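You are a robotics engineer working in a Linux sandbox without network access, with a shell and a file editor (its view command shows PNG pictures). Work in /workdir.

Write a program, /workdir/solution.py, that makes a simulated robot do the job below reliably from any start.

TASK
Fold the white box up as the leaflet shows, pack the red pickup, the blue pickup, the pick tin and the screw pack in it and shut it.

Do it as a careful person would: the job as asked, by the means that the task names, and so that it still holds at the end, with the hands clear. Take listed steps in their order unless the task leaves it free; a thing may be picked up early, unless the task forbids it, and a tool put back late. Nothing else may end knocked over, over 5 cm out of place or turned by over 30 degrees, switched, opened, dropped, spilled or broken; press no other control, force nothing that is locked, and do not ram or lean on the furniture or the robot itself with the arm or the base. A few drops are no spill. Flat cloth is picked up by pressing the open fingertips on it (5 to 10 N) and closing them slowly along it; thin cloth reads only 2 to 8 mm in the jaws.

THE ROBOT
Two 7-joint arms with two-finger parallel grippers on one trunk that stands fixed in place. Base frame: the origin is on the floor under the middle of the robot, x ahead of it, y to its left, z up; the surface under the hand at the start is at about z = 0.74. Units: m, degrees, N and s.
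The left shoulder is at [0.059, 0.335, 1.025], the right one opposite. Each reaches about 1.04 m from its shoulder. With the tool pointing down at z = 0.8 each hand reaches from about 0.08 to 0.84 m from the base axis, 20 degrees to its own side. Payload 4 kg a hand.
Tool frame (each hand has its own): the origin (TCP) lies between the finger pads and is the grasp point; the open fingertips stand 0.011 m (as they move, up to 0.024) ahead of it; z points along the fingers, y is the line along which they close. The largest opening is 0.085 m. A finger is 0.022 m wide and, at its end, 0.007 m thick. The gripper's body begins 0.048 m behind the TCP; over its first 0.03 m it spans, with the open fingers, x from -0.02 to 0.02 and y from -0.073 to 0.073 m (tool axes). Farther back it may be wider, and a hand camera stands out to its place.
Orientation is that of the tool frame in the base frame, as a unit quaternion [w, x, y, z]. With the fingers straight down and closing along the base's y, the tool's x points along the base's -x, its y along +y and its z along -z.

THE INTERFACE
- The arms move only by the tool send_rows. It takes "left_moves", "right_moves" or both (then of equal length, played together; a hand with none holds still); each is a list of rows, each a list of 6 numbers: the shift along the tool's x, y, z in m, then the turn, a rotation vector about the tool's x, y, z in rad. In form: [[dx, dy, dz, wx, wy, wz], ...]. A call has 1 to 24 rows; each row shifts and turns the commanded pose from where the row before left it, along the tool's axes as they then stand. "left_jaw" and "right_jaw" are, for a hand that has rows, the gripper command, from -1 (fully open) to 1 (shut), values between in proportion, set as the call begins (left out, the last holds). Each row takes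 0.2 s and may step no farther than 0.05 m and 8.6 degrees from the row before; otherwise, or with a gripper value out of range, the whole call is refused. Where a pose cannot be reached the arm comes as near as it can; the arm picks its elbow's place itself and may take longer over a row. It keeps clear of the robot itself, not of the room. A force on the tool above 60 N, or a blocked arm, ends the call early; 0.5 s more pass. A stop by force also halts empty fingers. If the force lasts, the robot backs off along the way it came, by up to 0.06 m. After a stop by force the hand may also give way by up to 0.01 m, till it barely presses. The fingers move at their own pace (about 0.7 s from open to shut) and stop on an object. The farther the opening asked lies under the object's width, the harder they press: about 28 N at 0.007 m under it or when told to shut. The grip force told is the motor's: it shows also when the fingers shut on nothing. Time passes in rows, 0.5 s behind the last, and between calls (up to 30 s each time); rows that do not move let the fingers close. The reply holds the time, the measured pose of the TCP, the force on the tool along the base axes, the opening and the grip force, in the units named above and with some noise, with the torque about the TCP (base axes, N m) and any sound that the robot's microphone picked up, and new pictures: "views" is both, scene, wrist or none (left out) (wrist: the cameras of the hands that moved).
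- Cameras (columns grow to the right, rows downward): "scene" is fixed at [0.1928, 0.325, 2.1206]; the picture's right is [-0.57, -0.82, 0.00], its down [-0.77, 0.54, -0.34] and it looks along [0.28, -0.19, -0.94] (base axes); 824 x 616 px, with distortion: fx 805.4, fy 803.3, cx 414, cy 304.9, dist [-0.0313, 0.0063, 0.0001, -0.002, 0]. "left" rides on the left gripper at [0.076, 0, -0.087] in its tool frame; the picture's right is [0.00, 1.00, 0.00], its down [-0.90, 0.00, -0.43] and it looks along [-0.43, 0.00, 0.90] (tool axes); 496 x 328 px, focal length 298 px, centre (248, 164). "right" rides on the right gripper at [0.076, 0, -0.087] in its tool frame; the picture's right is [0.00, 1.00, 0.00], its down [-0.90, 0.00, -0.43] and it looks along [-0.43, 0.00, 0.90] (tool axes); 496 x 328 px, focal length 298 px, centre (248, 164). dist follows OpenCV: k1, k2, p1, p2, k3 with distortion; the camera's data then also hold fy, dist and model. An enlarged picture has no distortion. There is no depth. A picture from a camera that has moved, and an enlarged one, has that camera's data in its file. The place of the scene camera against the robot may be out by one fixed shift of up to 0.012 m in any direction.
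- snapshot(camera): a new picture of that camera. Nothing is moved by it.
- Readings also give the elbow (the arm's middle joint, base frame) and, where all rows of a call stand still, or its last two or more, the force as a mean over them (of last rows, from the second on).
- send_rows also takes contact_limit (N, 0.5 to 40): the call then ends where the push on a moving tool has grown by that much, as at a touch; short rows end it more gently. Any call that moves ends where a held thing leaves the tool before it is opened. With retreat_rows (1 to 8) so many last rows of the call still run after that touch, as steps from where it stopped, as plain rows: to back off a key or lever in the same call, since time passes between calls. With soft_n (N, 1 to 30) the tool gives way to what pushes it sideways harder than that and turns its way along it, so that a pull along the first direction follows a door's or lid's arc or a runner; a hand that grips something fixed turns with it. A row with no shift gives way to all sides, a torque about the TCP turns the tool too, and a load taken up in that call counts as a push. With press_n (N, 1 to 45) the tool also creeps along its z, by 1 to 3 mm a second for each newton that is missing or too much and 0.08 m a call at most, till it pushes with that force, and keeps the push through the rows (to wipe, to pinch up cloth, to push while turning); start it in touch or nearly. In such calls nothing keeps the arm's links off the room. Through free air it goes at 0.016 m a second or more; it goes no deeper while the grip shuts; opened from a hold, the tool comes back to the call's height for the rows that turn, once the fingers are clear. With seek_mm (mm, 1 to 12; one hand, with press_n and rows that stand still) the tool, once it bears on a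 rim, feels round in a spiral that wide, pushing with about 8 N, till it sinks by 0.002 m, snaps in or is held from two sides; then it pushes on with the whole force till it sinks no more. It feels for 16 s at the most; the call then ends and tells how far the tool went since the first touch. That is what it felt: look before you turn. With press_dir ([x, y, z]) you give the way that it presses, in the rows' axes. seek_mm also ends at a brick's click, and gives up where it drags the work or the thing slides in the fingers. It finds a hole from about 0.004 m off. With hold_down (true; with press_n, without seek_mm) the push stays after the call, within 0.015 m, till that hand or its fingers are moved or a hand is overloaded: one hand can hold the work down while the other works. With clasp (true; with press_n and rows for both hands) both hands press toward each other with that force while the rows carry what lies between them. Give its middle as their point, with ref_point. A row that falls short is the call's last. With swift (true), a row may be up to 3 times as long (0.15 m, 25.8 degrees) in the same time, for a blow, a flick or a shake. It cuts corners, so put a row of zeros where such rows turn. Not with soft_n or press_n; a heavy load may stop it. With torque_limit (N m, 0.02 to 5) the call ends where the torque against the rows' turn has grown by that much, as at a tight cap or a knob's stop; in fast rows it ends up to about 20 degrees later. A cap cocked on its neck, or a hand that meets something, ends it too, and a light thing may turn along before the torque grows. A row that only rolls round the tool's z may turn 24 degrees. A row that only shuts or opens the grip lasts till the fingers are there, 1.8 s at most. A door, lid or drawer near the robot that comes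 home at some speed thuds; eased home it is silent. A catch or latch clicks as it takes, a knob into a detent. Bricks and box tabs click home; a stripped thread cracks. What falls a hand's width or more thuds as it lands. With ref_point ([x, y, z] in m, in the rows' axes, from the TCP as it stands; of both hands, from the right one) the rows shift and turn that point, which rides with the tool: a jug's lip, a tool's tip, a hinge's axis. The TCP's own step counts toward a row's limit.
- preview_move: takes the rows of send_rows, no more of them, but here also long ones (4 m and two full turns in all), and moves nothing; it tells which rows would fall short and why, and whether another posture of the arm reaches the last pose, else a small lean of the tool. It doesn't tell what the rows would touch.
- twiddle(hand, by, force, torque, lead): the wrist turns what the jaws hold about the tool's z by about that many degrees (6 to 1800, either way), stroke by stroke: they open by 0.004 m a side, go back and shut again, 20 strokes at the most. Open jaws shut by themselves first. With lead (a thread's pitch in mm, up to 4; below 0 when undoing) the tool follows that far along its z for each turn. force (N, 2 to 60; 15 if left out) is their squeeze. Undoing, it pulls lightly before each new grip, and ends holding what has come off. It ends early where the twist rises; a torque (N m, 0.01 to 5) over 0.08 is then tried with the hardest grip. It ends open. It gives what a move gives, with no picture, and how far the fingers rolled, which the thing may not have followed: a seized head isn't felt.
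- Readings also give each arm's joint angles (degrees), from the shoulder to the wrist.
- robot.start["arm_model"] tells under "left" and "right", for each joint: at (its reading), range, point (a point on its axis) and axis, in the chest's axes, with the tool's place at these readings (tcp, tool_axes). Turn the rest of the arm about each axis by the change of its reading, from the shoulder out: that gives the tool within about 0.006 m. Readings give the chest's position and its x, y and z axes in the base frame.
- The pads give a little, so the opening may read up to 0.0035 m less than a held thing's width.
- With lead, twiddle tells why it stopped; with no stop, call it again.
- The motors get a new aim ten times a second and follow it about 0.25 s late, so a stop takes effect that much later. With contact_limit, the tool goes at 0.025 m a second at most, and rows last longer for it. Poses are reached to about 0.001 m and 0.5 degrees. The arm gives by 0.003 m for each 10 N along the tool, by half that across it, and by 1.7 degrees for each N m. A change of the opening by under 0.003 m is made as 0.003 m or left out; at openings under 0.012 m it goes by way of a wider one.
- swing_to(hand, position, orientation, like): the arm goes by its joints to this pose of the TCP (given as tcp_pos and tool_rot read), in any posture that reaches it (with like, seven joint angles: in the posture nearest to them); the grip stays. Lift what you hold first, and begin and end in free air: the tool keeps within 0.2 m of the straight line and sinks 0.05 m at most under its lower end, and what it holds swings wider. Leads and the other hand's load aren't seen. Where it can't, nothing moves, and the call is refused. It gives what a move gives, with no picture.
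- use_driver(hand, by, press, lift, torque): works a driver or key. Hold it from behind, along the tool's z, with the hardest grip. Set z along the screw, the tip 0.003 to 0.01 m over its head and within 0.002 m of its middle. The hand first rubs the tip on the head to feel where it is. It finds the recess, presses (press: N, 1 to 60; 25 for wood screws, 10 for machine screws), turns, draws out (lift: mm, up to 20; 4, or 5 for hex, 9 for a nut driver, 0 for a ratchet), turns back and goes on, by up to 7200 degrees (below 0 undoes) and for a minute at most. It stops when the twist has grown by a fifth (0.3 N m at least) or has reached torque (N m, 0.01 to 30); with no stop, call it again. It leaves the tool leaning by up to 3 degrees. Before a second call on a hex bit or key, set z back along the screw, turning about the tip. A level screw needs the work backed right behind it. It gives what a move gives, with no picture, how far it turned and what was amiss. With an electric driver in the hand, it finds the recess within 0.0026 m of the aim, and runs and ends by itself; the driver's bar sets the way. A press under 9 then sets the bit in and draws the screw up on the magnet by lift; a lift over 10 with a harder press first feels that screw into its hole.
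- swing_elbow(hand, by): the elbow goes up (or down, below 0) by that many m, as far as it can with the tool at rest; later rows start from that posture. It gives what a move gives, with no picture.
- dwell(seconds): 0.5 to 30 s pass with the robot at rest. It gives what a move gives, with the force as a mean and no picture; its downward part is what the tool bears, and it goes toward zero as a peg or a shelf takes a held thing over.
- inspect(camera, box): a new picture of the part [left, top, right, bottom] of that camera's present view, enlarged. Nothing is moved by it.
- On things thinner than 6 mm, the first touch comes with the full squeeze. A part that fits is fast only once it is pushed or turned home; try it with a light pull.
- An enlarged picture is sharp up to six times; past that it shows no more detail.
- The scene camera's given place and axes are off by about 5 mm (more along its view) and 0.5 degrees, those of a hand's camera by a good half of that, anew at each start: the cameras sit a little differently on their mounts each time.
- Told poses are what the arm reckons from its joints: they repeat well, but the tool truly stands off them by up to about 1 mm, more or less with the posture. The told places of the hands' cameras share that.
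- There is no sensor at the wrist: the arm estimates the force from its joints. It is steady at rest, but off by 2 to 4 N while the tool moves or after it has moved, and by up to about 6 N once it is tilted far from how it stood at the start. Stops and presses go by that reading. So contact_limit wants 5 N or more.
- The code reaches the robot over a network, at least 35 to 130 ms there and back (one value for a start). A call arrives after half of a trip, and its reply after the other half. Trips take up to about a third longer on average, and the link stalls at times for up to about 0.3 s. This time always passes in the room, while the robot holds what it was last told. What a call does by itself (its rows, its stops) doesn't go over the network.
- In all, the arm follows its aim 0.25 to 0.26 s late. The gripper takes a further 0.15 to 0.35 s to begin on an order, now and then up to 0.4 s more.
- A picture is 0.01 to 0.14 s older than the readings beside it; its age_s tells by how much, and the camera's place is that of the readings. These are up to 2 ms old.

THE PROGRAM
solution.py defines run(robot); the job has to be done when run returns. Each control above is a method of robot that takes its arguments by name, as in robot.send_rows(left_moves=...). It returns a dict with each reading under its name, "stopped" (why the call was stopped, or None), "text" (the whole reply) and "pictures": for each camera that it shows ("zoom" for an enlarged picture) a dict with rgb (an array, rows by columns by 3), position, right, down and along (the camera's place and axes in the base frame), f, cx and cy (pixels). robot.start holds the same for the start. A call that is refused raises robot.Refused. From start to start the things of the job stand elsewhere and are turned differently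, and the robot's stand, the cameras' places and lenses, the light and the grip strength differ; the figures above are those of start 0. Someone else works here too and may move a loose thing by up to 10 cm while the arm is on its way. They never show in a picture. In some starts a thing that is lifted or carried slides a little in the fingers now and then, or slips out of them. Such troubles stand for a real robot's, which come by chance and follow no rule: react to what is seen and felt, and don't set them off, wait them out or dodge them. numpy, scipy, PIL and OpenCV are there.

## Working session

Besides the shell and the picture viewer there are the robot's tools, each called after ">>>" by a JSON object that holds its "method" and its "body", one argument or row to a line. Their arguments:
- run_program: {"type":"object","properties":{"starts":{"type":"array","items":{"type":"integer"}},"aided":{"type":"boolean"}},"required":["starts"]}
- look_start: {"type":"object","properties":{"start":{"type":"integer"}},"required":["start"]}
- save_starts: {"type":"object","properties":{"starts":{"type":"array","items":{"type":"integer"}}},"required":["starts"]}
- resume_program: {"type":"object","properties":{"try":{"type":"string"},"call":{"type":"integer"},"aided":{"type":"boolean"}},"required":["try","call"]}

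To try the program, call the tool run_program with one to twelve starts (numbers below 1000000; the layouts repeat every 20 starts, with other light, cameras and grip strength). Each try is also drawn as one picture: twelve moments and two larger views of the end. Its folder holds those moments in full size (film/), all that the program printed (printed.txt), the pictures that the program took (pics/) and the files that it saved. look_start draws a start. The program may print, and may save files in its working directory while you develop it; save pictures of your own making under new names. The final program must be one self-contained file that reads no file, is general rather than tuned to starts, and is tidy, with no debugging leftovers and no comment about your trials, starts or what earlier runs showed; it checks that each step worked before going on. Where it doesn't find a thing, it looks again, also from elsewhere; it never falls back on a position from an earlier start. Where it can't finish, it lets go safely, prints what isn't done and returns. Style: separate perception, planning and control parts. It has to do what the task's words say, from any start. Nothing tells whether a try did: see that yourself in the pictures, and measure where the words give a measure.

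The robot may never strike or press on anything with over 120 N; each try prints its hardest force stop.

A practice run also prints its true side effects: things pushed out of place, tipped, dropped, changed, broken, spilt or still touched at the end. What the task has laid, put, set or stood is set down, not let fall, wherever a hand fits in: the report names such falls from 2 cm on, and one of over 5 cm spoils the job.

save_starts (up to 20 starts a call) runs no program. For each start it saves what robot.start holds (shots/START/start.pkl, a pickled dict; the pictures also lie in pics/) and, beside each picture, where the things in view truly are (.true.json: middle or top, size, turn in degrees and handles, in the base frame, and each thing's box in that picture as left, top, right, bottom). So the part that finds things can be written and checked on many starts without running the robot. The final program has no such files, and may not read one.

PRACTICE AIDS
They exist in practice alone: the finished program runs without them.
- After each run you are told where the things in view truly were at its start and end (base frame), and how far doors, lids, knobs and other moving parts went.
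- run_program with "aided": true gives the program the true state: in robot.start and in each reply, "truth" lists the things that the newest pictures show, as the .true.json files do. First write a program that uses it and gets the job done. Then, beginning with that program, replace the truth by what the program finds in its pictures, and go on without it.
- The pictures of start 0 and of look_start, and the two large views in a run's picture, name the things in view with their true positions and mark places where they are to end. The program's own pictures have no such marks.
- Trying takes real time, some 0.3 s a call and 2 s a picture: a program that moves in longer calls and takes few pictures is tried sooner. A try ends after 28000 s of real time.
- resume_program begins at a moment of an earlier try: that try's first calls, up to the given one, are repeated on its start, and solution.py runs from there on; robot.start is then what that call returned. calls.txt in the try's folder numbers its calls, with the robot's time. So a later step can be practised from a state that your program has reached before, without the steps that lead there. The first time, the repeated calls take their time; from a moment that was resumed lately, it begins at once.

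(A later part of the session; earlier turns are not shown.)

>>> {"method": "run_program", "body": {
  "starts": [62,63,64,65,66,67,68,69,70,71]
}}

```text
start 62: the program ran to its end; ended at 834 s after 413 calls; force stops 0; side effects: none; picture: runs/095_start62/film.png
truly, at the start (base frame, m): white box middle [0.504, 0.146, 0.741], turned -2.0 degrees; red pickup middle [0.416, -0.113, 0.75], turned 70.0 degrees; white box inside top [0.504, 0.147, 0.743], turned -2.0 degrees; blue pickup middle [0.518, -0.115, 0.75], turned 83.0 degrees; pick tin middle [0.604, -0.086, 0.749], turned -160.0 degrees; screw pack middle [0.676, -0.196, 0.749], turned 71.0 degrees; cream dome knob middle [0.51, -0.275, 0.749], turned 90.0 degrees; white box back wall middle [0.508, 0.246, 0.741], turned to -0.0 degrees (shut 90.0, open 0.0); cream dome knob middle [0.58, -0.275, 0.749], turned 90.0 degrees; control pot middle [0.489, -0.341, 0.756], turned -82.0 degrees; white box left back ear middle [0.397, 0.25, 0.741], turned to 0.0 degrees (shut 90.0, open 0.0); control pot middle [0.559, -0.338, 0.756], turned -102.0 degrees; white box right back ear middle [0.618, 0.241, 0.741], turned to 0.0 degrees (shut 90.0, open 0.0); white box left side middle [0.393, 0.15, 0.741], turned to 0.0 degrees (shut 90.0, open 0.0); white box right side middle [0.614, 0.141, 0.741], turned to 0.0 degrees (shut 90.0, open 0.0); white box lid middle [0.512, 0.342, 0.741], turned to 0.0 degrees (shut 90.0, open 0.0)
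truly, at the end (base frame, m): white box middle [0.466, 0.12, 0.741], turned -1.0 degrees; red pickup middle [0.437, 0.152, 0.753], turned 179.0 degrees; white box inside top [0.466, 0.122, 0.743], turned -1.0 degrees; blue pickup middle [0.435, 0.094, 0.753], turned 180.0 degrees; pick tin middle [0.511, 0.153, 0.752], turned -100.0 degrees; screw pack middle [0.514, 0.092, 0.752], turned 90.0 degrees; white box wall top middle [0.466, 0.046, 0.79], turned to 79.1 degrees (shut 90.0, open 0.0); white box front wall middle [0.465, 0.043, 0.766], turned to 89.5 degrees (shut 90.0, open 0.0); white box inner wall middle [0.466, 0.05, 0.767], turned to 99.9 degrees (shut 90.0, open 0.0); white box lid flap middle [0.466, 0.055, 0.77], turned to 87.1 degrees (shut 90.0, open 0.0); white box lid middle [0.466, 0.127, 0.79], turned to 92.5 degrees (shut 90.0, open 0.0); white box left lid wing middle [0.384, 0.125, 0.771], turned to 87.8 degrees (shut 90.0, open 0.0); white box right lid wing middle [0.549, 0.123, 0.771], turned to 87.6 degrees (shut 90.0, open 0.0); white box left side middle [0.38, 0.121, 0.766], turned to 89.9 degrees (shut 90.0, open 0.0); white box right side middle [0.553, 0.119, 0.766], turned to 89.2 degrees (shut 90.0, open 0.0); white box back wall middle [0.467, 0.198, 0.766], turned to 87.3 degrees (shut 90.0, open 0.0)
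truly, parts that move: white box back wall turns from 90 (shut) to 0 (open) degrees: -0 at the start, -1.4 to 90.5 on the way, 87.3 at the end; white box left back ear turns from 90 (shut) to 0 (open) degrees: 0 at the start, -2 to 148.3 on the way, 89.4 at the end; white box right back ear turns from 90 (shut) to 0 (open) degrees: 0 at the start, -6.7 to 142.7 on the way, 89.5 at the end; white box left side turns from 90 (shut) to 0 (open) degrees: 0 at the start, 0 to 135.3 on the way, 89.9 at the end; white box right side turns from 90 (shut) to 0 (open) degrees: 0 at the start, 0 to 137.8 on the way, 89.2 at the end; white box lid turns from 90 (shut) to 0 (open) degrees: 0 at the start, -0.7 to 92.5 on the way, 92.5 at the end; white box inner wall turns from 90 (shut) to 0 (open) degrees: 0 at the start, -0.6 to 110 on the way, 99.9 at the end; white box wall top turns from 90 (shut) to 0 (open) degrees: -0 at the start, -0 to 96.9 on the way, 79.1 at the end
The box is folded, packed and shut.

start 63: the program ran to its end; ended at 864 s after 411 calls; force stops 0; side effects: none; picture: runs/095_start63/film.png
truly, at the start (base frame, m): white box middle [0.508, 0.177, 0.741], turned 19.0 degrees; red pickup middle [0.423, -0.225, 0.75], turned 80.0 degrees; white box inside top [0.507, 0.179, 0.743], turned 19.0 degrees; blue pickup middle [0.439, -0.124, 0.75], turned 17.0 degrees; pick tin middle [0.535, -0.248, 0.749], turned -123.0 degrees; screw pack middle [0.547, -0.089, 0.749], turned 134.0 degrees; white box front wall middle [0.541, 0.082, 0.741], turned to -0.0 degrees (shut 90.0, open 0.0); white box right side middle [0.613, 0.214, 0.741], turned to 0.0 degrees (shut 90.0, open 0.0); white box back wall middle [0.475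, 0.273, 0.741], turned to -0.0 degrees (shut 90.0, open 0.0); white box left side middle [0.403, 0.141, 0.741], turned to 0.0 degrees (shut 90.0, open 0.0); white box wall top middle [0.55, 0.056, 0.741], turned to -0.0 degrees (shut 90.0, open 0.0); white box right front ear middle [0.646, 0.117, 0.741], turned to -0.0 degrees (shut 90.0, open 0.0); white box inner wall middle [0.559, 0.031, 0.741], turned to 0.0 degrees (shut 90.0, open 0.0); white box right back ear middle [0.58, 0.308, 0.741], turned to 0.0 degrees (shut 90.0, open 0.0); white box left front ear middle [0.437, 0.044, 0.741], turned to -0.0 degrees (shut 90.0, open 0.0); white box left back ear middle [0.371, 0.236, 0.741], turned to 0.0 degrees (shut 90.0, open 0.0)
truly, at the end (base frame, m): white box middle [0.474, 0.102, 0.741], turned 0.0 degrees; red pickup middle [0.445, 0.131, 0.753], turned -180.0 degrees; white box inside top [0.474, 0.104, 0.743], turned 0.0 degrees; blue pickup middle [0.443, 0.076, 0.753], turned 180.0 degrees; pick tin middle [0.52, 0.136, 0.752], turned -63.0 degrees; screw pack middle [0.524, 0.074, 0.752], turned 90.0 degrees; white box wall top middle [0.474, 0.028, 0.79], turned to 80.0 degrees (shut 90.0, open 0.0); white box front wall middle [0.474, 0.025, 0.766], turned to 89.5 degrees (shut 90.0, open 0.0); white box inner wall middle [0.474, 0.032, 0.767], turned to 99.0 degrees (shut 90.0, open 0.0); white box lid flap middle [0.474, 0.037, 0.77], turned to 86.9 degrees (shut 90.0, open 0.0); white box lid middle [0.474, 0.109, 0.789], turned to 92.7 degrees (shut 90.0, open 0.0); white box left lid wing middle [0.391, 0.106, 0.771], turned to 87.8 degrees (shut 90.0, open 0.0); white box right lid wing middle [0.557, 0.106, 0.771], turned to 87.7 degrees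 (shut 90.0, open 0.0); white box left side middle [0.387, 0.102, 0.766], turned to 89.9 degrees (shut 90.0, open 0.0); white box right side middle [0.561, 0.102, 0.766], turned to 89.2 degrees (shut 90.0, open 0.0); white box back wall middle [0.474, 0.18, 0.766], turned to 87.4 degrees (shut 90.0, open 0.0)
truly, parts that move: white box front wall turns from 90 (shut) to 0 (open) degrees: -0 at the start, -0 to 90.6 on the way, 89.5 at the end; white box right side turns from 90 (shut) to 0 (open) degrees: 0 at the start, 0 to 137.3 on the way, 89.2 at the end; white box back wall turns from 90 (shut) to 0 (open) degrees: -0 at the start, -1.4 to 90.4 on the way, 87.4 at the end; white box left side turns from 90 (shut) to 0 (open) degrees: 0 at the start, 0 to 136.7 on the way, 89.9 at the end; white box wall top turns from 90 (shut) to 0 (open) degrees: -0 at the start, -0 to 96.3 on the way, 80 at the end; white box right front ear turns from 90 (shut) to 0 (open) degrees: -0 at the start, -5.8 to 134.1 on the way, 89.6 at the end; white box inner wall turns from 90 (shut) to 0 (open) degrees: 0 at the start, 0 to 109.2 on the way, 99 at the end; white box right back ear turns from 90 (shut) to 0 (open) degrees: 0 at the start, -5.7 to 146.2 on the way, 89.6 at the end
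The box is folded, packed and shut.

start 64: the program ran to its end; ended at 817 s after 393 calls; force stops 0; side effects: none; picture: runs/095_start64/film.png
truly, at the start (base frame, m): white box middle [0.397, 0.057, 0.741], turned -9.0 degrees; red pickup middle [0.342, -0.267, 0.75], turned -172.0 degrees; white box inside top [0.398, 0.059, 0.743], turned -9.0 degrees; blue pickup middle [0.539, -0.16, 0.75], turned 22.0 degrees; pick tin middle [0.442, -0.179, 0.749], turned 175.0 degrees; screw pack middle [0.543, -0.259, 0.749], turned -70.0 degrees; box leaflet middle [0.711, 0.13, 0.873], turned -90.0 degrees; white box right back ear middle [0.521, 0.14, 0.741], turned to 0.0 degrees (shut 90.0, open 0.0); white box right side middle [0.507, 0.04, 0.741], turned to 0.0 degrees (shut 90.0, open 0.0); cream dome knob middle [0.48, -0.325, 0.749], turned 90.0 degrees; cream dome knob middle [0.55, -0.325, 0.749], turned 90.0 degrees; cream dome knob middle [0.41, -0.325, 0.749], turned 90.0 degrees; control pot middle [0.459, -0.389, 0.756], turned -102.0 degrees; white box back wall middle [0.412, 0.156, 0.741], turned to -0.0 degrees (shut 90.0, open 0.0); white box right lid wing middle [0.526, 0.239, 0.741], turned to 0.0 degrees (shut 90.0, open 0.0); control pot middle [0.529, -0.391, 0.756], turned -85.0 degrees
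truly, at the end (base frame, m): white box middle [0.447, 0.05, 0.741], turned -1.0 degrees; red pickup middle [0.417, 0.082, 0.753], turned -1.0 degrees; white box inside top [0.447, 0.052, 0.743], turned -1.0 degrees; blue pickup middle [0.415, 0.027, 0.753], turned 179.0 degrees; pick tin middle [0.495, 0.084, 0.752], turned -127.0 degrees; screw pack middle [0.496, 0.021, 0.752], turned -91.0 degrees; white box wall top middle [0.445, -0.023, 0.79], turned to 80.2 degrees (shut 90.0, open 0.0); white box front wall middle [0.445, -0.027, 0.766], turned to 89.5 degrees (shut 90.0, open 0.0); white box lid flap middle [0.446, -0.015, 0.77], turned to 87.2 degrees (shut 90.0, open 0.0); white box inner wall middle [0.445, -0.02, 0.767], turned to 98.8 degrees (shut 90.0, open 0.0); white box lid middle [0.447, 0.057, 0.79], turned to 92.4 degrees (shut 90.0, open 0.0); white box left lid wing middle [0.364, 0.056, 0.771], turned to 87.8 degrees (shut 90.0, open 0.0); white box left side middle [0.36, 0.052, 0.766], turned to 89.9 degrees (shut 90.0, open 0.0); white box right lid wing middle [0.53, 0.053, 0.771], turned to 87.6 degrees (shut 90.0, open 0.0); white box right side middle [0.534, 0.048, 0.766], turned to 89.2 degrees (shut 90.0, open 0.0); cream dome knob middle [0.41, -0.325, 0.749], turned 90.0 degrees
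truly, parts that move: white box right back ear turns from 90 (shut) to 0 (open) degrees: 0 at the start, -6.2 to 143.6 on the way, 89.6 at the end; white box right side turns from 90 (shut) to 0 (open) degrees: 0 at the start, 0 to 137.5 on the way, 89.2 at the end; white box back wall turns from 90 (shut) to 0 (open) degrees: -0 at the start, -1.4 to 90.5 on the way, 87.4 at the end; white box right lid wing turns from 90 (shut) to 0 (open) degrees: 0 at the start, -0.1 to 103.5 on the way, 87.6 at the end; white box lid turns from 90 (shut) to 0 (open) degrees: 0 at the start, -0.7 to 92.4 on the way, 92.4 at the end; white box left lid wing turns from 90 (shut) to 0 (open) degrees: 0 at the start, 0 to 103.5 on the way, 87.8 at the end; white box inner wall turns from 90 (shut) to 0 (open) degrees: 0 at the start, 0 to 108.6 on the way, 98.8 at the end; white box lid flap turns from 90 (shut) to 0 (open) degrees: 0 at the start, -0.7 to 107 on the way, 87.2 at the end
The box is folded, packed and shut.

start 65: the program ran to its end; ended at 1019 s after 509 calls; force stops 0; side effects: none; picture: runs/095_start65/film.png
truly, at the start (base frame, m): white box middle [0.53, 0.274, 0.741], turned 0.0 degrees; red pickup middle [0.53, 0.039, 0.75], turned -81.0 degrees; white box inside top [0.53, 0.276, 0.743], turned 0.0 degrees; blue pickup middle [0.701, -0.074, 0.75], turned -3.0 degrees; pick tin middle [0.559, -0.083, 0.749], turned 23.0 degrees; screw pack middle [0.675, 0.052, 0.749], turned -117.0 degrees; white box back wall middle [0.53, 0.375, 0.741], turned to -0.0 degrees (shut 90.0, open 0.0); white box left back ear middle [0.419, 0.375, 0.741], turned to 0.0 degrees (shut 90.0, open 0.0); cream dome knob middle [0.56, -0.175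, 0.749], turned 90.0 degrees; white box lid middle [0.53, 0.471, 0.741], turned to 0.0 degrees (shut 90.0, open 0.0); white box left lid wing middle [0.43, 0.474, 0.741], turned to 0.0 degrees (shut 90.0, open 0.0); control pot middle [0.539, -0.241, 0.756], turned -82.0 degrees; white box left side middle [0.419, 0.274, 0.741], turned to -0.0 degrees (shut 90.0, open 0.0); cream dome knob middle [0.63, -0.175, 0.749], turned 90.0 degrees; white box right back ear middle [0.64, 0.374, 0.741], turned to 0.0 degrees (shut 90.0, open 0.0); control pot middle [0.609, -0.238, 0.756], turned -102.0 degrees
truly, at the end (base frame, m): white box middle [0.501, 0.127, 0.741], turned 0.0 degrees; red pickup middle [0.475, 0.158, 0.753], turned -1.0 degrees; white box inside top [0.501, 0.129, 0.743], turned 0.0 degrees; blue pickup middle [0.471, 0.103, 0.753], turned 179.0 degrees; pick tin middle [0.549, 0.161, 0.752], turned 89.0 degrees; screw pack middle [0.551, 0.099, 0.752], turned -90.0 degrees; white box wall top middle [0.501, 0.053, 0.79], turned to 78.4 degrees (shut 90.0, open 0.0); white box front wall middle [0.501, 0.05, 0.766], turned to 89.5 degrees (shut 90.0, open 0.0); white box inner wall middle [0.501, 0.057, 0.767], turned to 100.5 degrees (shut 90.0, open 0.0); white box lid flap middle [0.501, 0.062, 0.769], turned to 86.8 degrees (shut 90.0, open 0.0); white box lid middle [0.501, 0.134, 0.789], turned to 92.8 degrees (shut 90.0, open 0.0); white box left lid wing middle [0.419, 0.131, 0.771], turned to 87.8 degrees (shut 90.0, open 0.0); white box right lid wing middle [0.584, 0.131, 0.771], turned to 87.7 degrees (shut 90.0, open 0.0); white box left side middle [0.415, 0.127, 0.766], turned to 89.8 degrees (shut 90.0, open 0.0); white box right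 side middle [0.588, 0.127, 0.766], turned to 89.2 degrees (shut 90.0, open 0.0); cream dome knob middle [0.63, -0.175, 0.749], turned 90.0 degrees
truly, parts that move: white box back wall turns from 90 (shut) to 0 (open) degrees: -0 at the start, -1.4 to 90.5 on the way, 87.4 at the end; white box left back ear turns from 90 (shut) to 0 (open) degrees: 0 at the start, -4.9 to 146.7 on the way, 89.4 at the end; white box lid turns from 90 (shut) to 0 (open) degrees: 0 at the start, -0.6 to 92.8 on the way, 92.8 at the end; white box left lid wing turns from 90 (shut) to 0 (open) degrees: 0 at the start, -0.2 to 103.3 on the way, 87.8 at the end; white box left side turns from 90 (shut) to 0 (open) degrees: -0 at the start, -0 to 136.9 on the way, 89.8 at the end; white box right back ear turns from 90 (shut) to 0 (open) degrees: 0 at the start, -4.4 to 146.7 on the way, 89.7 at the end; white box left front ear turns from 90 (shut) to 0 (open) degrees: -0 at the start, -4.9 to 133.5 on the way, 89.6 at the end; white box front wall turns from 90 (shut) to 0 (open) degrees: -0 at the start, -0 to 91.2 on the way, 89.5 at the end
The box is folded, packed and shut.

start 66: the program ran to its end; ended at 847 s after 413 calls; force stops 0; side effects: none; picture: runs/095_start66/film.png
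truly, at the start (base frame, m): white box middle [0.358, 0.239, 0.741], turned -28.0 degrees; red pickup middle [0.265, -0.052, 0.75], turned -155.0 degrees; white box inside top [0.359, 0.241, 0.743], turned -28.0 degrees; blue pickup middle [0.529, 0.086, 0.75], turned 66.0 degrees; pick tin middle [0.461, -0.154, 0.749], turned 137.0 degrees; screw pack middle [0.371, -0.046, 0.749], turned -180.0 degrees; white box right back ear middle [0.502, 0.277, 0.741], turned to 0.0 degrees (shut 90.0, open 0.0); white box right lid wing middle [0.539, 0.369, 0.741], turned to 0.0 degrees (shut 90.0, open 0.0); box leaflet middle [0.69, 0.197, 0.873], turned -90.0 degrees; white box back wall middle [0.405, 0.328, 0.741], turned to -0.0 degrees (shut 90.0, open 0.0); white box lid middle [0.449, 0.413, 0.741], turned to 0.0 degrees (shut 90.0, open 0.0); white box right side middle [0.456, 0.188, 0.741], turned to 0.0 degrees (shut 90.0, open 0.0); cream dome knob middle [0.43, -0.225, 0.749], turned 90.0 degrees; cream dome knob middle [0.5, -0.225, 0.749], turned 90.0 degrees; white box lid flap middle [0.491, 0.494, 0.741], turned to 0.0 degrees (shut 90.0, open 0.0); cream dome knob middle [0.36, -0.225, 0.749], turned 90.0 degrees
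truly, at the end (base frame, m): white box middle [0.384, 0.216, 0.741], turned -1.0 degrees; red pickup middle [0.354, 0.246, 0.753], turned 0.0 degrees; white box inside top [0.384, 0.218, 0.743], turned -1.0 degrees; blue pickup middle [0.353, 0.192, 0.753], turned 179.0 degrees; pick tin middle [0.433, 0.25, 0.752], turned -165.0 degrees; screw pack middle [0.433, 0.189, 0.752], turned 89.0 degrees; white box wall top middle [0.383, 0.143, 0.79], turned to 78.9 degrees (shut 90.0, open 0.0); white box front wall middle [0.383, 0.139, 0.766], turned to 89.5 degrees (shut 90.0, open 0.0); white box inner wall middle [0.383, 0.146, 0.767], turned to 100.1 degrees (shut 90.0, open 0.0); white box lid flap middle [0.383, 0.151, 0.769], turned to 86.7 degrees (shut 90.0, open 0.0); white box lid middle [0.384, 0.223, 0.789], turned to 92.9 degrees (shut 90.0, open 0.0); white box left lid wing middle [0.302, 0.221, 0.771], turned to 87.8 degrees (shut 90.0, open 0.0); white box right lid wing middle [0.467, 0.219, 0.771], turned to 87.7 degrees (shut 90.0, open 0.0); white box left side middle [0.298, 0.217, 0.766], turned to 89.7 degrees (shut 90.0, open 0.0); white box right side middle [0.471, 0.215, 0.766], turned to 89.2 degrees (shut 90.0, open 0.0); white box back wall middle [0.385, 0.294, 0.766], turned to 87.4 degrees (shut 90.0, open 0.0)
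truly, parts that move: white box right back ear turns from 90 (shut) to 0 (open) degrees: 0 at the start, -8 to 145.2 on the way, 89.5 at the end; white box right lid wing turns from 90 (shut) to 0 (open) degrees: 0 at the start, -0.2 to 103 on the way, 87.7 at the end; white box back wall turns from 90 (shut) to 0 (open) degrees: -0 at the start, -1.5 to 90.5 on the way, 87.4 at the end; white box lid turns from 90 (shut) to 0 (open) degrees: 0 at the start, -0.7 to 92.9 on the way, 92.9 at the end; white box right side turns from 90 (shut) to 0 (open) degrees: 0 at the start, 0 to 138.4 on the way, 89.2 at the end; white box lid flap turns from 90 (shut) to 0 (open) degrees: 0 at the start, -0.9 to 106.9 on the way, 86.7 at the end; white box front wall turns from 90 (shut) to 0 (open) degrees: -0 at the start, -0 to 90.6 on the way, 89.5 at the end; white box right front ear turns from 90 (shut) to 0 (open) degrees: -0 at the start, -8.1 to 135.8 on the way, 89.6 at the end
Trouble while trying to raise the back wall and fold the wings and the tuck flap: the left hand has no hold on the lid.
The box is folded, packed and shut.

start 67: the program ran to its end; ended at 919 s after 430 calls; force stops 0; side effects: none; picture: runs/095_start67/film.png
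truly, at the start (base frame, m): white box middle [0.54, 0.189, 0.741], turned 7.0 degrees; red pickup middle [0.572, -0.117, 0.75], turned 95.0 degrees; white box inside top [0.539, 0.191, 0.743], turned 7.0 degrees; blue pickup middle [0.49, -0.075, 0.75], turned 50.0 degrees; pick tin middle [0.669, -0.054, 0.749], turned 131.0 degrees; screw pack middle [0.779, -0.075, 0.749], turned -13.0 degrees; cream dome knob middle [0.51, -0.225, 0.749], turned 90.0 degrees; cream dome knob middle [0.58, -0.225, 0.749], turned 90.0 degrees; control pot middle [0.489, -0.291, 0.756], turned -82.0 degrees; control pot middle [0.559, -0.289, 0.756], turned -102.0 degrees; cream dome knob middle [0.65, -0.225, 0.749], turned 90.0 degrees; control pot middle [0.629, -0.291, 0.756], turned -85.0 degrees; white box left side middle [0.43, 0.176, 0.741], turned to 0.0 degrees (shut 90.0, open 0.0); white box back wall middle [0.528, 0.289, 0.741], turned to -0.0 degrees (shut 90.0, open 0.0); white box left back ear middle [0.418, 0.276, 0.741], turned to 0.0 degrees (shut 90.0, open 0.0); white box front wall middle [0.551, 0.089, 0.741], turned to -0.0 degrees (shut 90.0, open 0.0)
truly, at the end (base frame, m): white box middle [0.468, 0.114, 0.741], turned 0.0 degrees; red pickup middle [0.435, 0.147, 0.753], turned -180.0 degrees; white box inside top [0.468, 0.116, 0.743], turned 0.0 degrees; blue pickup middle [0.435, 0.086, 0.753], turned 180.0 degrees; pick tin middle [0.51, 0.147, 0.752], turned -171.0 degrees; screw pack middle [0.516, 0.087, 0.752], turned 90.0 degrees; white box wall top middle [0.468, 0.04, 0.79], turned to 80.3 degrees (shut 90.0, open 0.0); white box front wall middle [0.468, 0.037, 0.766], turned to 89.5 degrees (shut 90.0, open 0.0); white box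 inner wall middle [0.468, 0.044, 0.767], turned to 98.7 degrees (shut 90.0, open 0.0); white box lid flap middle [0.468, 0.049, 0.767], turned to 86.0 degrees (shut 90.0, open 0.0); white box lid middle [0.468, 0.121, 0.788], turned to 93.7 degrees (shut 90.0, open 0.0); white box left lid wing middle [0.386, 0.119, 0.77], turned to 87.8 degrees (shut 90.0, open 0.0); white box right lid wing middle [0.551, 0.118, 0.77], turned to 87.7 degrees (shut 90.0, open 0.0); white box left side middle [0.382, 0.114, 0.766], turned to 89.9 degrees (shut 90.0, open 0.0); white box right side middle [0.555, 0.114, 0.766], turned to 89.4 degrees (shut 90.0, open 0.0); cream dome knob middle [0.58, -0.225, 0.749], turned 90.0 degrees
truly, parts that move: white box left side turns from 90 (shut) to 0 (open) degrees: 0 at the start, 0 to 134.7 on the way, 89.9 at the end; white box back wall turns from 90 (shut) to 0 (open) degrees: -0 at the start, -1.3 to 90.4 on the way, 87.5 at the end; white box left back ear turns from 90 (shut) to 0 (open) degrees: 0 at the start, -0.9 to 148.8 on the way, 89.4 at the end; white box front wall turns from 90 (shut) to 0 (open) degrees: -0 at the start, -0 to 90.5 on the way, 89.5 at the end; white box inner wall turns from 90 (shut) to 0 (open) degrees: 0 at the start, -0.6 to 108.6 on the way, 98.7 at the end; white box left lid wing turns from 90 (shut) to 0 (open) degrees: 0 at the start, 0 to 102.9 on the way, 87.8 at the end; white box left front ear turns from 90 (shut) to 0 (open) degrees: -0 at the start, -0.9 to 136.6 on the way, 89.6 at the end; white box lid turns from 90 (shut) to 0 (open) degrees: 0 at the start, -0.3 to 93.7 on the way, 93.7 at the end
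Trouble while trying to pack the things: the right hand cannot follow its path.
The box is folded, packed and shut.

start 68: the program ran to its end; ended at 863 s after 418 calls; force stops 0; side effects: none; picture: runs/095_start68/film.png
truly, at the start (base frame, m): white box middle [0.58, 0.283, 0.741], turned 2.0 degrees; red pickup middle [0.467, -0.093, 0.75], turned -2.0 degrees; white box inside top [0.58, 0.285, 0.743], turned 2.0 degrees; blue pickup middle [0.488, 0.034, 0.75], turned 166.0 degrees; pick tin middle [0.587, -0.133, 0.749], turned 105.0 degrees; screw pack middle [0.765, -0.072, 0.749], turned 144.0 degrees; cream dome knob middle [0.51, -0.225, 0.749], turned 90.0 degrees; cream dome knob middle [0.58, -0.225, 0.749], turned 90.0 degrees; control pot middle [0.489, -0.291, 0.756], turned -82.0 degrees; control pot middle [0.559, -0.289, 0.756], turned -102.0 degrees; cream dome knob middle [0.65, -0.225, 0.749], turned 90.0 degrees; control pot middle [0.629, -0.291, 0.756], turned -85.0 degrees; white box left side middle [0.469, 0.279, 0.741], turned to 0.0 degrees (shut 90.0, open 0.0); jack socket middle [0.695, -0.29, 0.755], turned -96.0 degrees; white box left back ear middle [0.466, 0.379, 0.741], turned to 0.0 degrees (shut 90.0, open 0.0); white box left front ear middle [0.473, 0.177, 0.741], turned to -0.0 degrees (shut 90.0, open 0.0)
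truly, at the end (base frame, m): white box middle [0.475, 0.137, 0.741], turned 0.0 degrees; red pickup middle [0.445, 0.168, 0.753], turned -179.0 degrees; white box inside top [0.475, 0.138, 0.743], turned 0.0 degrees; blue pickup middle [0.442, 0.111, 0.753], turned -180.0 degrees; pick tin middle [0.521, 0.171, 0.752], turned 165.0 degrees; screw pack middle [0.524, 0.112, 0.752], turned 90.0 degrees; white box wall top middle [0.474, 0.063, 0.79], turned to 79.5 degrees (shut 90.0, open 0.0); white box front wall middle [0.474, 0.06, 0.766], turned to 89.5 degrees (shut 90.0, open 0.0); white box inner wall middle [0.474, 0.067, 0.767], turned to 99.5 degrees (shut 90.0, open 0.0); white box lid flap middle [0.474, 0.072, 0.769], turned to 86.8 degrees (shut 90.0, open 0.0); white box lid middle [0.475, 0.144, 0.789], turned to 92.9 degrees (shut 90.0, open 0.0); white box right lid wing middle [0.557, 0.141, 0.771], turned to 87.7 degrees (shut 90.0, open 0.0); white box left lid wing middle [0.392, 0.141, 0.771], turned to 87.8 degrees (shut 90.0, open 0.0); white box right side middle [0.561, 0.137, 0.766], turned to 89.2 degrees (shut 90.0, open 0.0); white box left side middle [0.388, 0.137, 0.766], turned to 89.8 degrees (shut 90.0, open 0.0); cream dome knob middle [0.51, -0.225, 0.749], turned 90.0 degrees
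truly, parts that move: white box left side turns from 90 (shut) to 0 (open) degrees: 0 at the start, 0 to 135.8 on the way, 89.8 at the end; white box left back ear turns from 90 (shut) to 0 (open) degrees: 0 at the start, -2.7 to 148.3 on the way, 89.4 at the end; white box left front ear turns from 90 (shut) to 0 (open) degrees: -0 at the start, -2.7 to 132.9 on the way, 89.6 at the end; white box front wall turns from 90 (shut) to 0 (open) degrees: -0 at the start, -0 to 90.5 on the way, 89.5 at the end; white box wall top turns from 90 (shut) to 0 (open) degrees: -0 at the start, -0 to 96.9 on the way, 79.5 at the end; white box inner wall turns from 90 (shut) to 0 (open) degrees: 0 at the start, -0.8 to 108.9 on the way, 99.5 at the end; white box back wall turns from 90 (shut) to 0 (open) degrees: -0 at the start, -1.4 to 90.5 on the way, 87.4 at the end; white box left lid wing turns from 90 (shut) to 0 (open) degrees: 0 at the start, 0 to 103.8 on the way, 87.8 at the end
The box is folded, packed and shut.

start 69: the program ran to its end; ended at 769 s after 374 calls; force stops 0; side effects: none; picture: runs/095_start69/film.png
truly, at the start (base frame, m): white box middle [0.486, 0.24, 0.741], turned -8.0 degrees; red pickup middle [0.382, -0.205, 0.75], turned 162.0 degrees; white box inside top [0.486, 0.242, 0.743], turned -8.0 degrees; blue pickup middle [0.513, -0.035, 0.75], turned -171.0 degrees; pick tin middle [0.482, -0.123, 0.749], turned 72.0 degrees; screw pack middle [0.58, -0.162, 0.749], turned 37.0 degrees; cream dome knob middle [0.46, -0.225, 0.749], turned 90.0 degrees; white box front wall middle [0.472, 0.14, 0.741], turned to -0.0 degrees (shut 90.0, open 0.0); white box back wall middle [0.5, 0.34, 0.741], turned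 to -0.0 degrees (shut 90.0, open 0.0); white box right side middle [0.596, 0.225, 0.741], turned to 0.0 degrees (shut 90.0, open 0.0); white box left side middle [0.376, 0.255, 0.741], turned to 0.0 degrees (shut 90.0, open 0.0); control pot middle [0.439, -0.291, 0.756], turned -82.0 degrees; white box wall top middle [0.469, 0.113, 0.741], turned to -0.0 degrees (shut 90.0, open 0.0); cream dome knob middle [0.53, -0.225, 0.749], turned 90.0 degrees; white box right front ear middle [0.582, 0.124, 0.741], turned to -0.0 degrees (shut 90.0, open 0.0); white box right back ear middle [0.609, 0.324, 0.741], turned to 0.0 degrees (shut 90.0, open 0.0)
truly, at the end (base frame, m): white box middle [0.459, 0.119, 0.741], turned -1.0 degrees; red pickup middle [0.43, 0.151, 0.753], turned 179.0 degrees; white box inside top [0.459, 0.121, 0.743], turned -1.0 degrees; blue pickup middle [0.425, 0.094, 0.753], turned -1.0 degrees; pick tin middle [0.505, 0.151, 0.752], turned 130.0 degrees; screw pack middle [0.506, 0.092, 0.752], turned 89.0 degrees; white box wall top middle [0.457, 0.046, 0.79], turned to 80.8 degrees (shut 90.0, open 0.0); white box front wall middle [0.457, 0.042, 0.766], turned to 89.5 degrees (shut 90.0, open 0.0); white box lid flap middle [0.458, 0.054, 0.773], turned to 87.8 degrees (shut 90.0, open 0.0); white box inner wall middle [0.457, 0.05, 0.767], turned to 98.2 degrees (shut 90.0, open 0.0); white box lid middle [0.459, 0.127, 0.791], turned to 91.6 degrees (shut 90.0, open 0.0); cream dome knob middle [0.46, -0.225, 0.749], turned 90.0 degrees; white box left lid wing middle [0.376, 0.125, 0.773], turned to 87.7 degrees (shut 90.0, open 0.0); white box right lid wing middle [0.542, 0.121, 0.773], turned to 87.6 degrees (shut 90.0, open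 0.0); white box left side middle [0.372, 0.121, 0.766], turned to 89.6 degrees (shut 90.0, open 0.0); white box right side middle [0.546, 0.118, 0.766], turned to 89.1 degrees (shut 90.0, open 0.0)
truly, parts that move: white box front wall turns from 90 (shut) to 0 (open) degrees: -0 at the start, -0 to 90.5 on the way, 89.5 at the end; white box back wall turns from 90 (shut) to 0 (open) degrees: -0 at the start, -1.5 to 90.5 on the way, 87.3 at the end; white box right side turns from 90 (shut) to 0 (open) degrees: 0 at the start, 0 to 137.8 on the way, 89.1 at the end; white box left side turns from 90 (shut) to 0 (open) degrees: 0 at the start, 0 to 136.5 on the way, 89.6 at the end; white box wall top turns from 90 (shut) to 0 (open) degrees: -0 at the start, -0 to 97.8 on the way, 80.8 at the end; white box right front ear turns from 90 (shut) to 0 (open) degrees: -0 at the start, -6.7 to 136.3 on the way, 89.6 at the end; white box right back ear turns from 90 (shut) to 0 (open) degrees: 0 at the start, -6.7 to 145.9 on the way, 89.4 at the end; white box left front ear turns from 90 (shut) to 0 (open) degrees: -0 at the start, -4.2 to 135.4 on the way, 89.6 at the end
The box is folded, packed and shut.

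start 70: the program ran to its end; ended at 865 s after 429 calls; force stops 0; side effects: none; picture: runs/095_start70/film.png
truly, at the start (base frame, m): white box middle [0.445, 0.199, 0.741], turned 16.0 degrees; red pickup middle [0.409, -0.089, 0.75], turned 177.0 degrees; white box inside top [0.444, 0.201, 0.743], turned 16.0 degrees; blue pickup middle [0.434, -0.202, 0.75], turned -147.0 degrees; pick tin middle [0.542, -0.13, 0.749], turned -173.0 degrees; screw pack middle [0.564, -0.033, 0.749], turned -79.0 degrees; cream dome knob middle [0.53, -0.275, 0.749], turned 90.0 degrees; cream dome knob middle [0.46, -0.275, 0.749], turned 90.0 degrees; white box right side middle [0.551, 0.229, 0.741], turned to 0.0 degrees (shut 90.0, open 0.0); cream dome knob middle [0.6, -0.275, 0.749], turned 90.0 degrees; white box back wall middle [0.418, 0.297, 0.741], turned to -0.0 degrees (shut 90.0, open 0.0); white box right back ear middle [0.524, 0.326, 0.741], turned to 0.0 degrees (shut 90.0, open 0.0); control pot middle [0.509, -0.338, 0.756], turned -102.0 degrees; control pot middle [0.439, -0.341, 0.756], turned -82.0 degrees; white box front wall middle [0.472, 0.102, 0.741], turned to -0.0 degrees (shut 90.0, open 0.0); white box right front ear middle [0.579, 0.131, 0.741], turned to -0.0 degrees (shut 90.0, open 0.0)
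truly, at the end (base frame, m): white box middle [0.447, 0.122, 0.741], turned 0.0 degrees; red pickup middle [0.418, 0.151, 0.753], turned -180.0 degrees; white box inside top [0.447, 0.124, 0.743], turned 0.0 degrees; blue pickup middle [0.414, 0.095, 0.753], turned -1.0 degrees; pick tin middle [0.49, 0.154, 0.752], turned -114.0 degrees; screw pack middle [0.495, 0.096, 0.752], turned -90.0 degrees; white box wall top middle [0.447, 0.049, 0.79], turned to 79.4 degrees (shut 90.0, open 0.0); white box front wall middle [0.447, 0.046, 0.766], turned to 89.5 degrees (shut 90.0, open 0.0); white box inner wall middle [0.447, 0.053, 0.767], turned to 99.6 degrees (shut 90.0, open 0.0); white box lid flap middle [0.447, 0.057, 0.769], turned to 86.8 degrees (shut 90.0, open 0.0); white box lid middle [0.447, 0.13, 0.789], turned to 92.8 degrees (shut 90.0, open 0.0); white box left lid wing middle [0.365, 0.127, 0.771], turned to 87.8 degrees (shut 90.0, open 0.0); white box left side middle [0.361, 0.123, 0.766], turned to 89.9 degrees (shut 90.0, open 0.0); white box right lid wing middle [0.53, 0.126, 0.771], turned to 87.7 degrees (shut 90.0, open 0.0); white box right side middle [0.534, 0.122, 0.766], turned to 89.2 degrees (shut 90.0, open 0.0); cream dome knob middle [0.46, -0.275, 0.749], turned 90.0 degrees
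truly, parts that move: white box right side turns from 90 (shut) to 0 (open) degrees: 0 at the start, 0 to 137.3 on the way, 89.2 at the end; white box back wall turns from 90 (shut) to 0 (open) degrees: -0 at the start, -1.5 to 90.5 on the way, 87.4 at the end; white box right back ear turns from 90 (shut) to 0 (open) degrees: 0 at the start, -5.8 to 141.8 on the way, 89.6 at the end; white box front wall turns from 90 (shut) to 0 (open) degrees: -0 at the start, -0 to 90.5 on the way, 89.5 at the end; white box right front ear turns from 90 (shut) to 0 (open) degrees: -0 at the start, -5.8 to 134.1 on the way, 89.6 at the end; white box left side turns from 90 (shut) to 0 (open) degrees: 0 at the start, 0 to 136.6 on the way, 89.9 at the end; white box left back ear turns from 90 (shut) to 0 (open) degrees: 0 at the start, -4.3 to 146.6 on the way, 89.4 at the end; white box lid turns from 90 (shut) to 0 (open) degrees: -0 at the start, -0.7 to 92.8 on the way, 92.8 at the end
The box is folded, packed and shut.

start 71: the program ran to its end; ended at 967 s after 472 calls; force stops 0; side effects: none; picture: runs/095_start71/film.png
truly, at the start (base frame, m): white box middle [0.57, 0.101, 0.741], turned -23.0 degrees; red pickup middle [0.458, -0.26, 0.75], turned 90.0 degrees; white box inside top [0.57, 0.103, 0.743], turned -23.0 degrees; blue pickup middle [0.654, -0.153, 0.75], turned -153.0 degrees; pick tin middle [0.852, -0.205, 0.749], turned 76.0 degrees; screw pack middle [0.655, -0.247, 0.749], turned -163.0 degrees; cream dome knob middle [0.56, -0.325, 0.749], turned 90.0 degrees; control pot middle [0.539, -0.391, 0.756], turned -82.0 degrees; cream dome knob middle [0.63, -0.325, 0.749], turned 90.0 degrees; white box left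 side middle [0.468, 0.144, 0.741], turned to 0.0 degrees (shut 90.0, open 0.0); control pot middle [0.609, -0.388, 0.756], turned -102.0 degrees; white box left front ear middle [0.428, 0.049, 0.741], turned to -0.0 degrees (shut 90.0, open 0.0); white box left back ear middle [0.507, 0.236, 0.741], turned to 0.0 degrees (shut 90.0, open 0.0); white box front wall middle [0.531, 0.008, 0.741], turned to -0.0 degrees (shut 90.0, open 0.0); white box wall top middle [0.52, -0.017, 0.741], turned to -0.0 degrees (shut 90.0, open 0.0); cream dome knob middle [0.7, -0.325, 0.749], turned 90.0 degrees
truly, at the end (base frame, m): white box middle [0.5, 0.097, 0.741], turned 0.0 degrees; red pickup middle [0.47, 0.129, 0.753], turned 180.0 degrees; white box inside top [0.5, 0.098, 0.743], turned 0.0 degrees; blue pickup middle [0.468, 0.071, 0.753], turned 0.0 degrees; pick tin middle [0.547, 0.131, 0.752], turned 135.0 degrees; screw pack middle [0.548, 0.069, 0.752], turned -90.0 degrees; white box wall top middle [0.5, 0.023, 0.79], turned to 79.4 degrees (shut 90.0, open 0.0); white box front wall middle [0.5, 0.02, 0.766], turned to 89.5 degrees (shut 90.0, open 0.0); white box inner wall middle [0.5, 0.027, 0.767], turned to 99.7 degrees (shut 90.0, open 0.0); white box lid flap middle [0.5, 0.032, 0.769], turned to 86.7 degrees (shut 90.0, open 0.0); white box lid middle [0.5, 0.104, 0.789], turned to 93.0 degrees (shut 90.0, open 0.0); white box left lid wing middle [0.417, 0.102, 0.771], turned to 87.8 degrees (shut 90.0, open 0.0); white box right lid wing middle [0.583, 0.1, 0.771], turned to 87.7 degrees (shut 90.0, open 0.0); white box left side middle [0.414, 0.097, 0.766], turned to 89.9 degrees (shut 90.0, open 0.0); white box right side middle [0.587, 0.096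, 0.766], turned to 89.3 degrees (shut 90.0, open 0.0); white box back wall middle [0.501, 0.174, 0.766], turned to 87.4 degrees (shut 90.0, open 0.0)
truly, parts that move: white box left side turns from 90 (shut) to 0 (open) degrees: 0 at the start, 0 to 135.4 on the way, 89.9 at the end; white box left front ear turns from 90 (shut) to 0 (open) degrees: -0 at the start, -2.1 to 137.9 on the way, 89.6 at the end; white box left back ear turns from 90 (shut) to 0 (open) degrees: 0 at the start, -2.1 to 143.5 on the way, 89.4 at the end; white box front wall turns from 90 (shut) to 0 (open) degrees: -0 at the start, -0 to 90.5 on the way, 89.5 at the end; white box wall top turns from 90 (shut) to 0 (open) degrees: -0 at the start, -0 to 93.4 on the way, 79.4 at the end; white box inner wall turns from 90 (shut) to 0 (open) degrees: 0 at the start, -0.5 to 111.8 on the way, 99.7 at the end; white box left lid wing turns from 90 (shut) to 0 (open) degrees: 0 at the start, 0 to 103.4 on the way, 87.8 at the end; white box back wall turns from 90 (shut) to 0 (open) degrees: -0 at the start, -1.3 to 90.5 on the way, 87.4 at the end
The box is folded, packed and shut.
```

View /workdir/runs/095_start67/film.png

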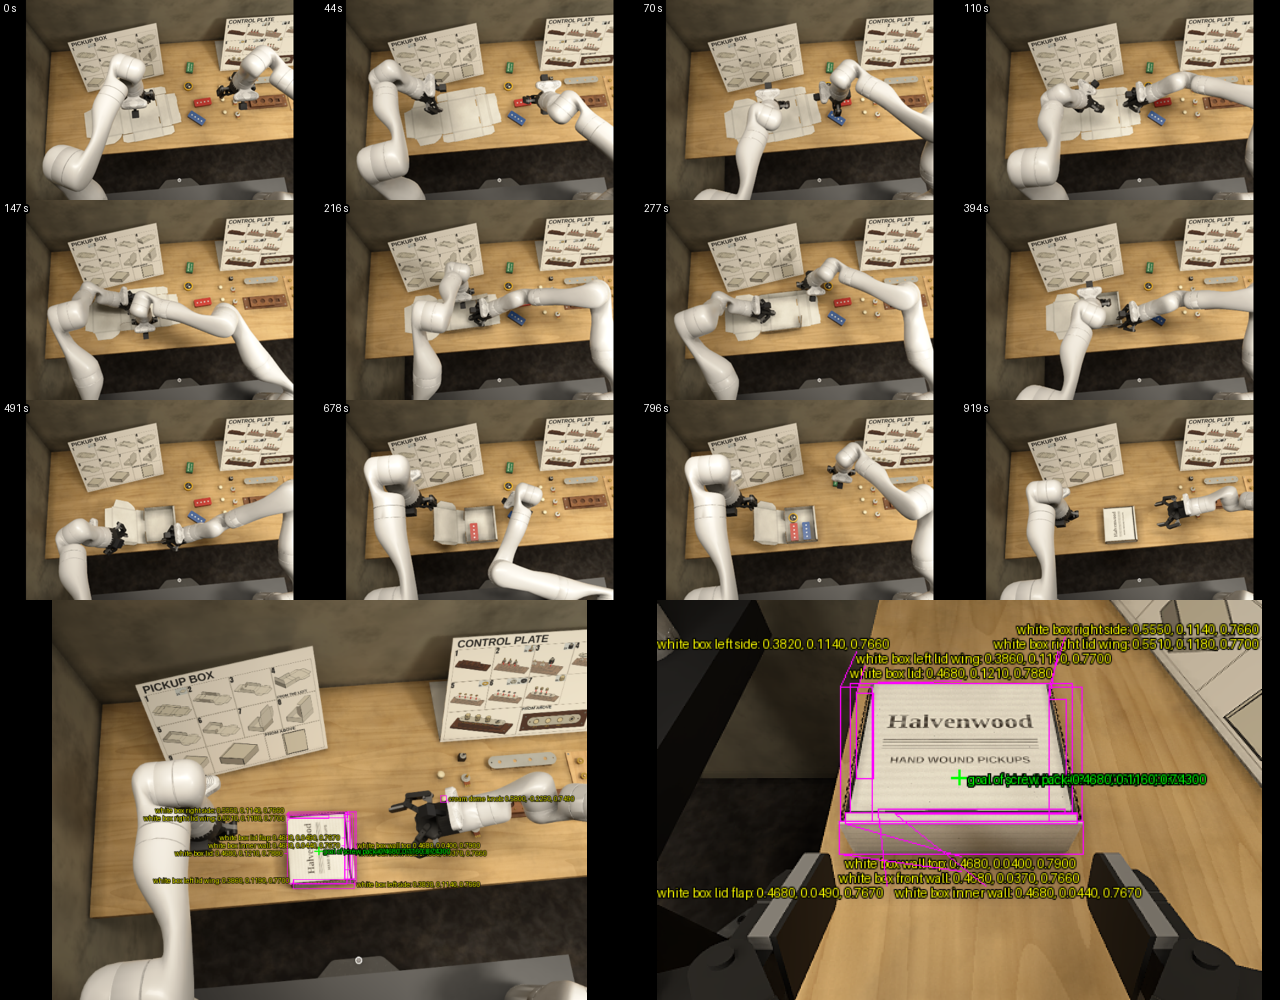

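```bash
cd /workdir; ls runs/095_start67 runs/095_start67/film | head -50; cat runs/095_start67/printed.txt; sed -n 270,345p runs/095_start67/calls.txt | cut -c1-220
```

```text
runs/095_start67:
calls.txt
film
film.png
pics
printed.txt
solution.py

runs/095_start67/film:
00_0s.png
01_44s.png
02_70s.png
03_110s.png
04_147s.png
05_216s.png
06_277s.png
07_394s.png
08_491s.png
09_678s.png
10_796s.png
11_919s.png
Trouble while trying to pack the things: the right hand cannot follow its path.
The box is folded, packed and shut.
270 604.7 s send_rows
271 606.4 s send_rows
272 609.8 s send_rows
273 611.0 s dwell
274 611.1 s snapshot
275 614.1 s send_rows
276 615.2 s dwell
277 615.3 s snapshot
278 617.5 s send_rows
279 621.0 s swing_to
280 627.1 s swing_to
281 628.0 s send_rows
282 629.1 s dwell
283 629.4 s snapshot
284 631.2 s send_rows
285 635.8 s swing_to
286 640.5 s swing_to
287 641.3 s send_rows
288 642.5 s dwell
289 642.6 s snapshot
290 644.4 s send_rows
291 646.9 s swing_to
292 649.4 s swing_to
293 651.8 s swing_to
294 654.3 s swing_to
295 655.1 s send_rows
296 656.2 s dwell
297 656.4 s snapshot
298 658.2 s send_rows
299 661.3 s swing_to
300 664.3 s swing_to
301 665.9 s send_rows
302 667.0 s dwell
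303 667.1 s snapshot
304 668.7 s send_rows
305 670.3 s swing_to
306 672.0 s swing_to
307 672.8 s send_rows
308 678.0 s send_rows
309 679.9 s send_rows
310 682.1 s send_rows
311 683.6 s send_rows
312 687.8 s send_rows
313 689.2 s send_rows
314 691.2 s send_rows
315 692.6 s send_rows
316 694.3 s send_rows
317 697.8 s send_rows
318 698.9 s dwell
319 699.1 s snapshot
320 702.2 s send_rows
321 703.3 s dwell
322 703.5 s snapshot
323 706.7 s send_rows
324 708.6 s send_rows
325 710.6 s send_rows
326 712.8 s send_rows
327 715.4 s send_rows
328 716.7 s send_rows
329 718.4 s send_rows
330 719.9 s send_rows
331 721.7 s send_rows
332 725.1 s send_rows
333 726.3 s dwell
334 726.4 s snapshot
335 730.6 s send_rows
336 731.6 s send_rows
337 732.7 s send_rows
338 733.9 s send_rows
339 734.8 s send_rows
340 746.8 s swing_to
341 748.9 s swing_to
342 751.1 s swing_to
343 751.9 s send_rows
344 755.6 s send_rows
345 756.8 s dwell
```

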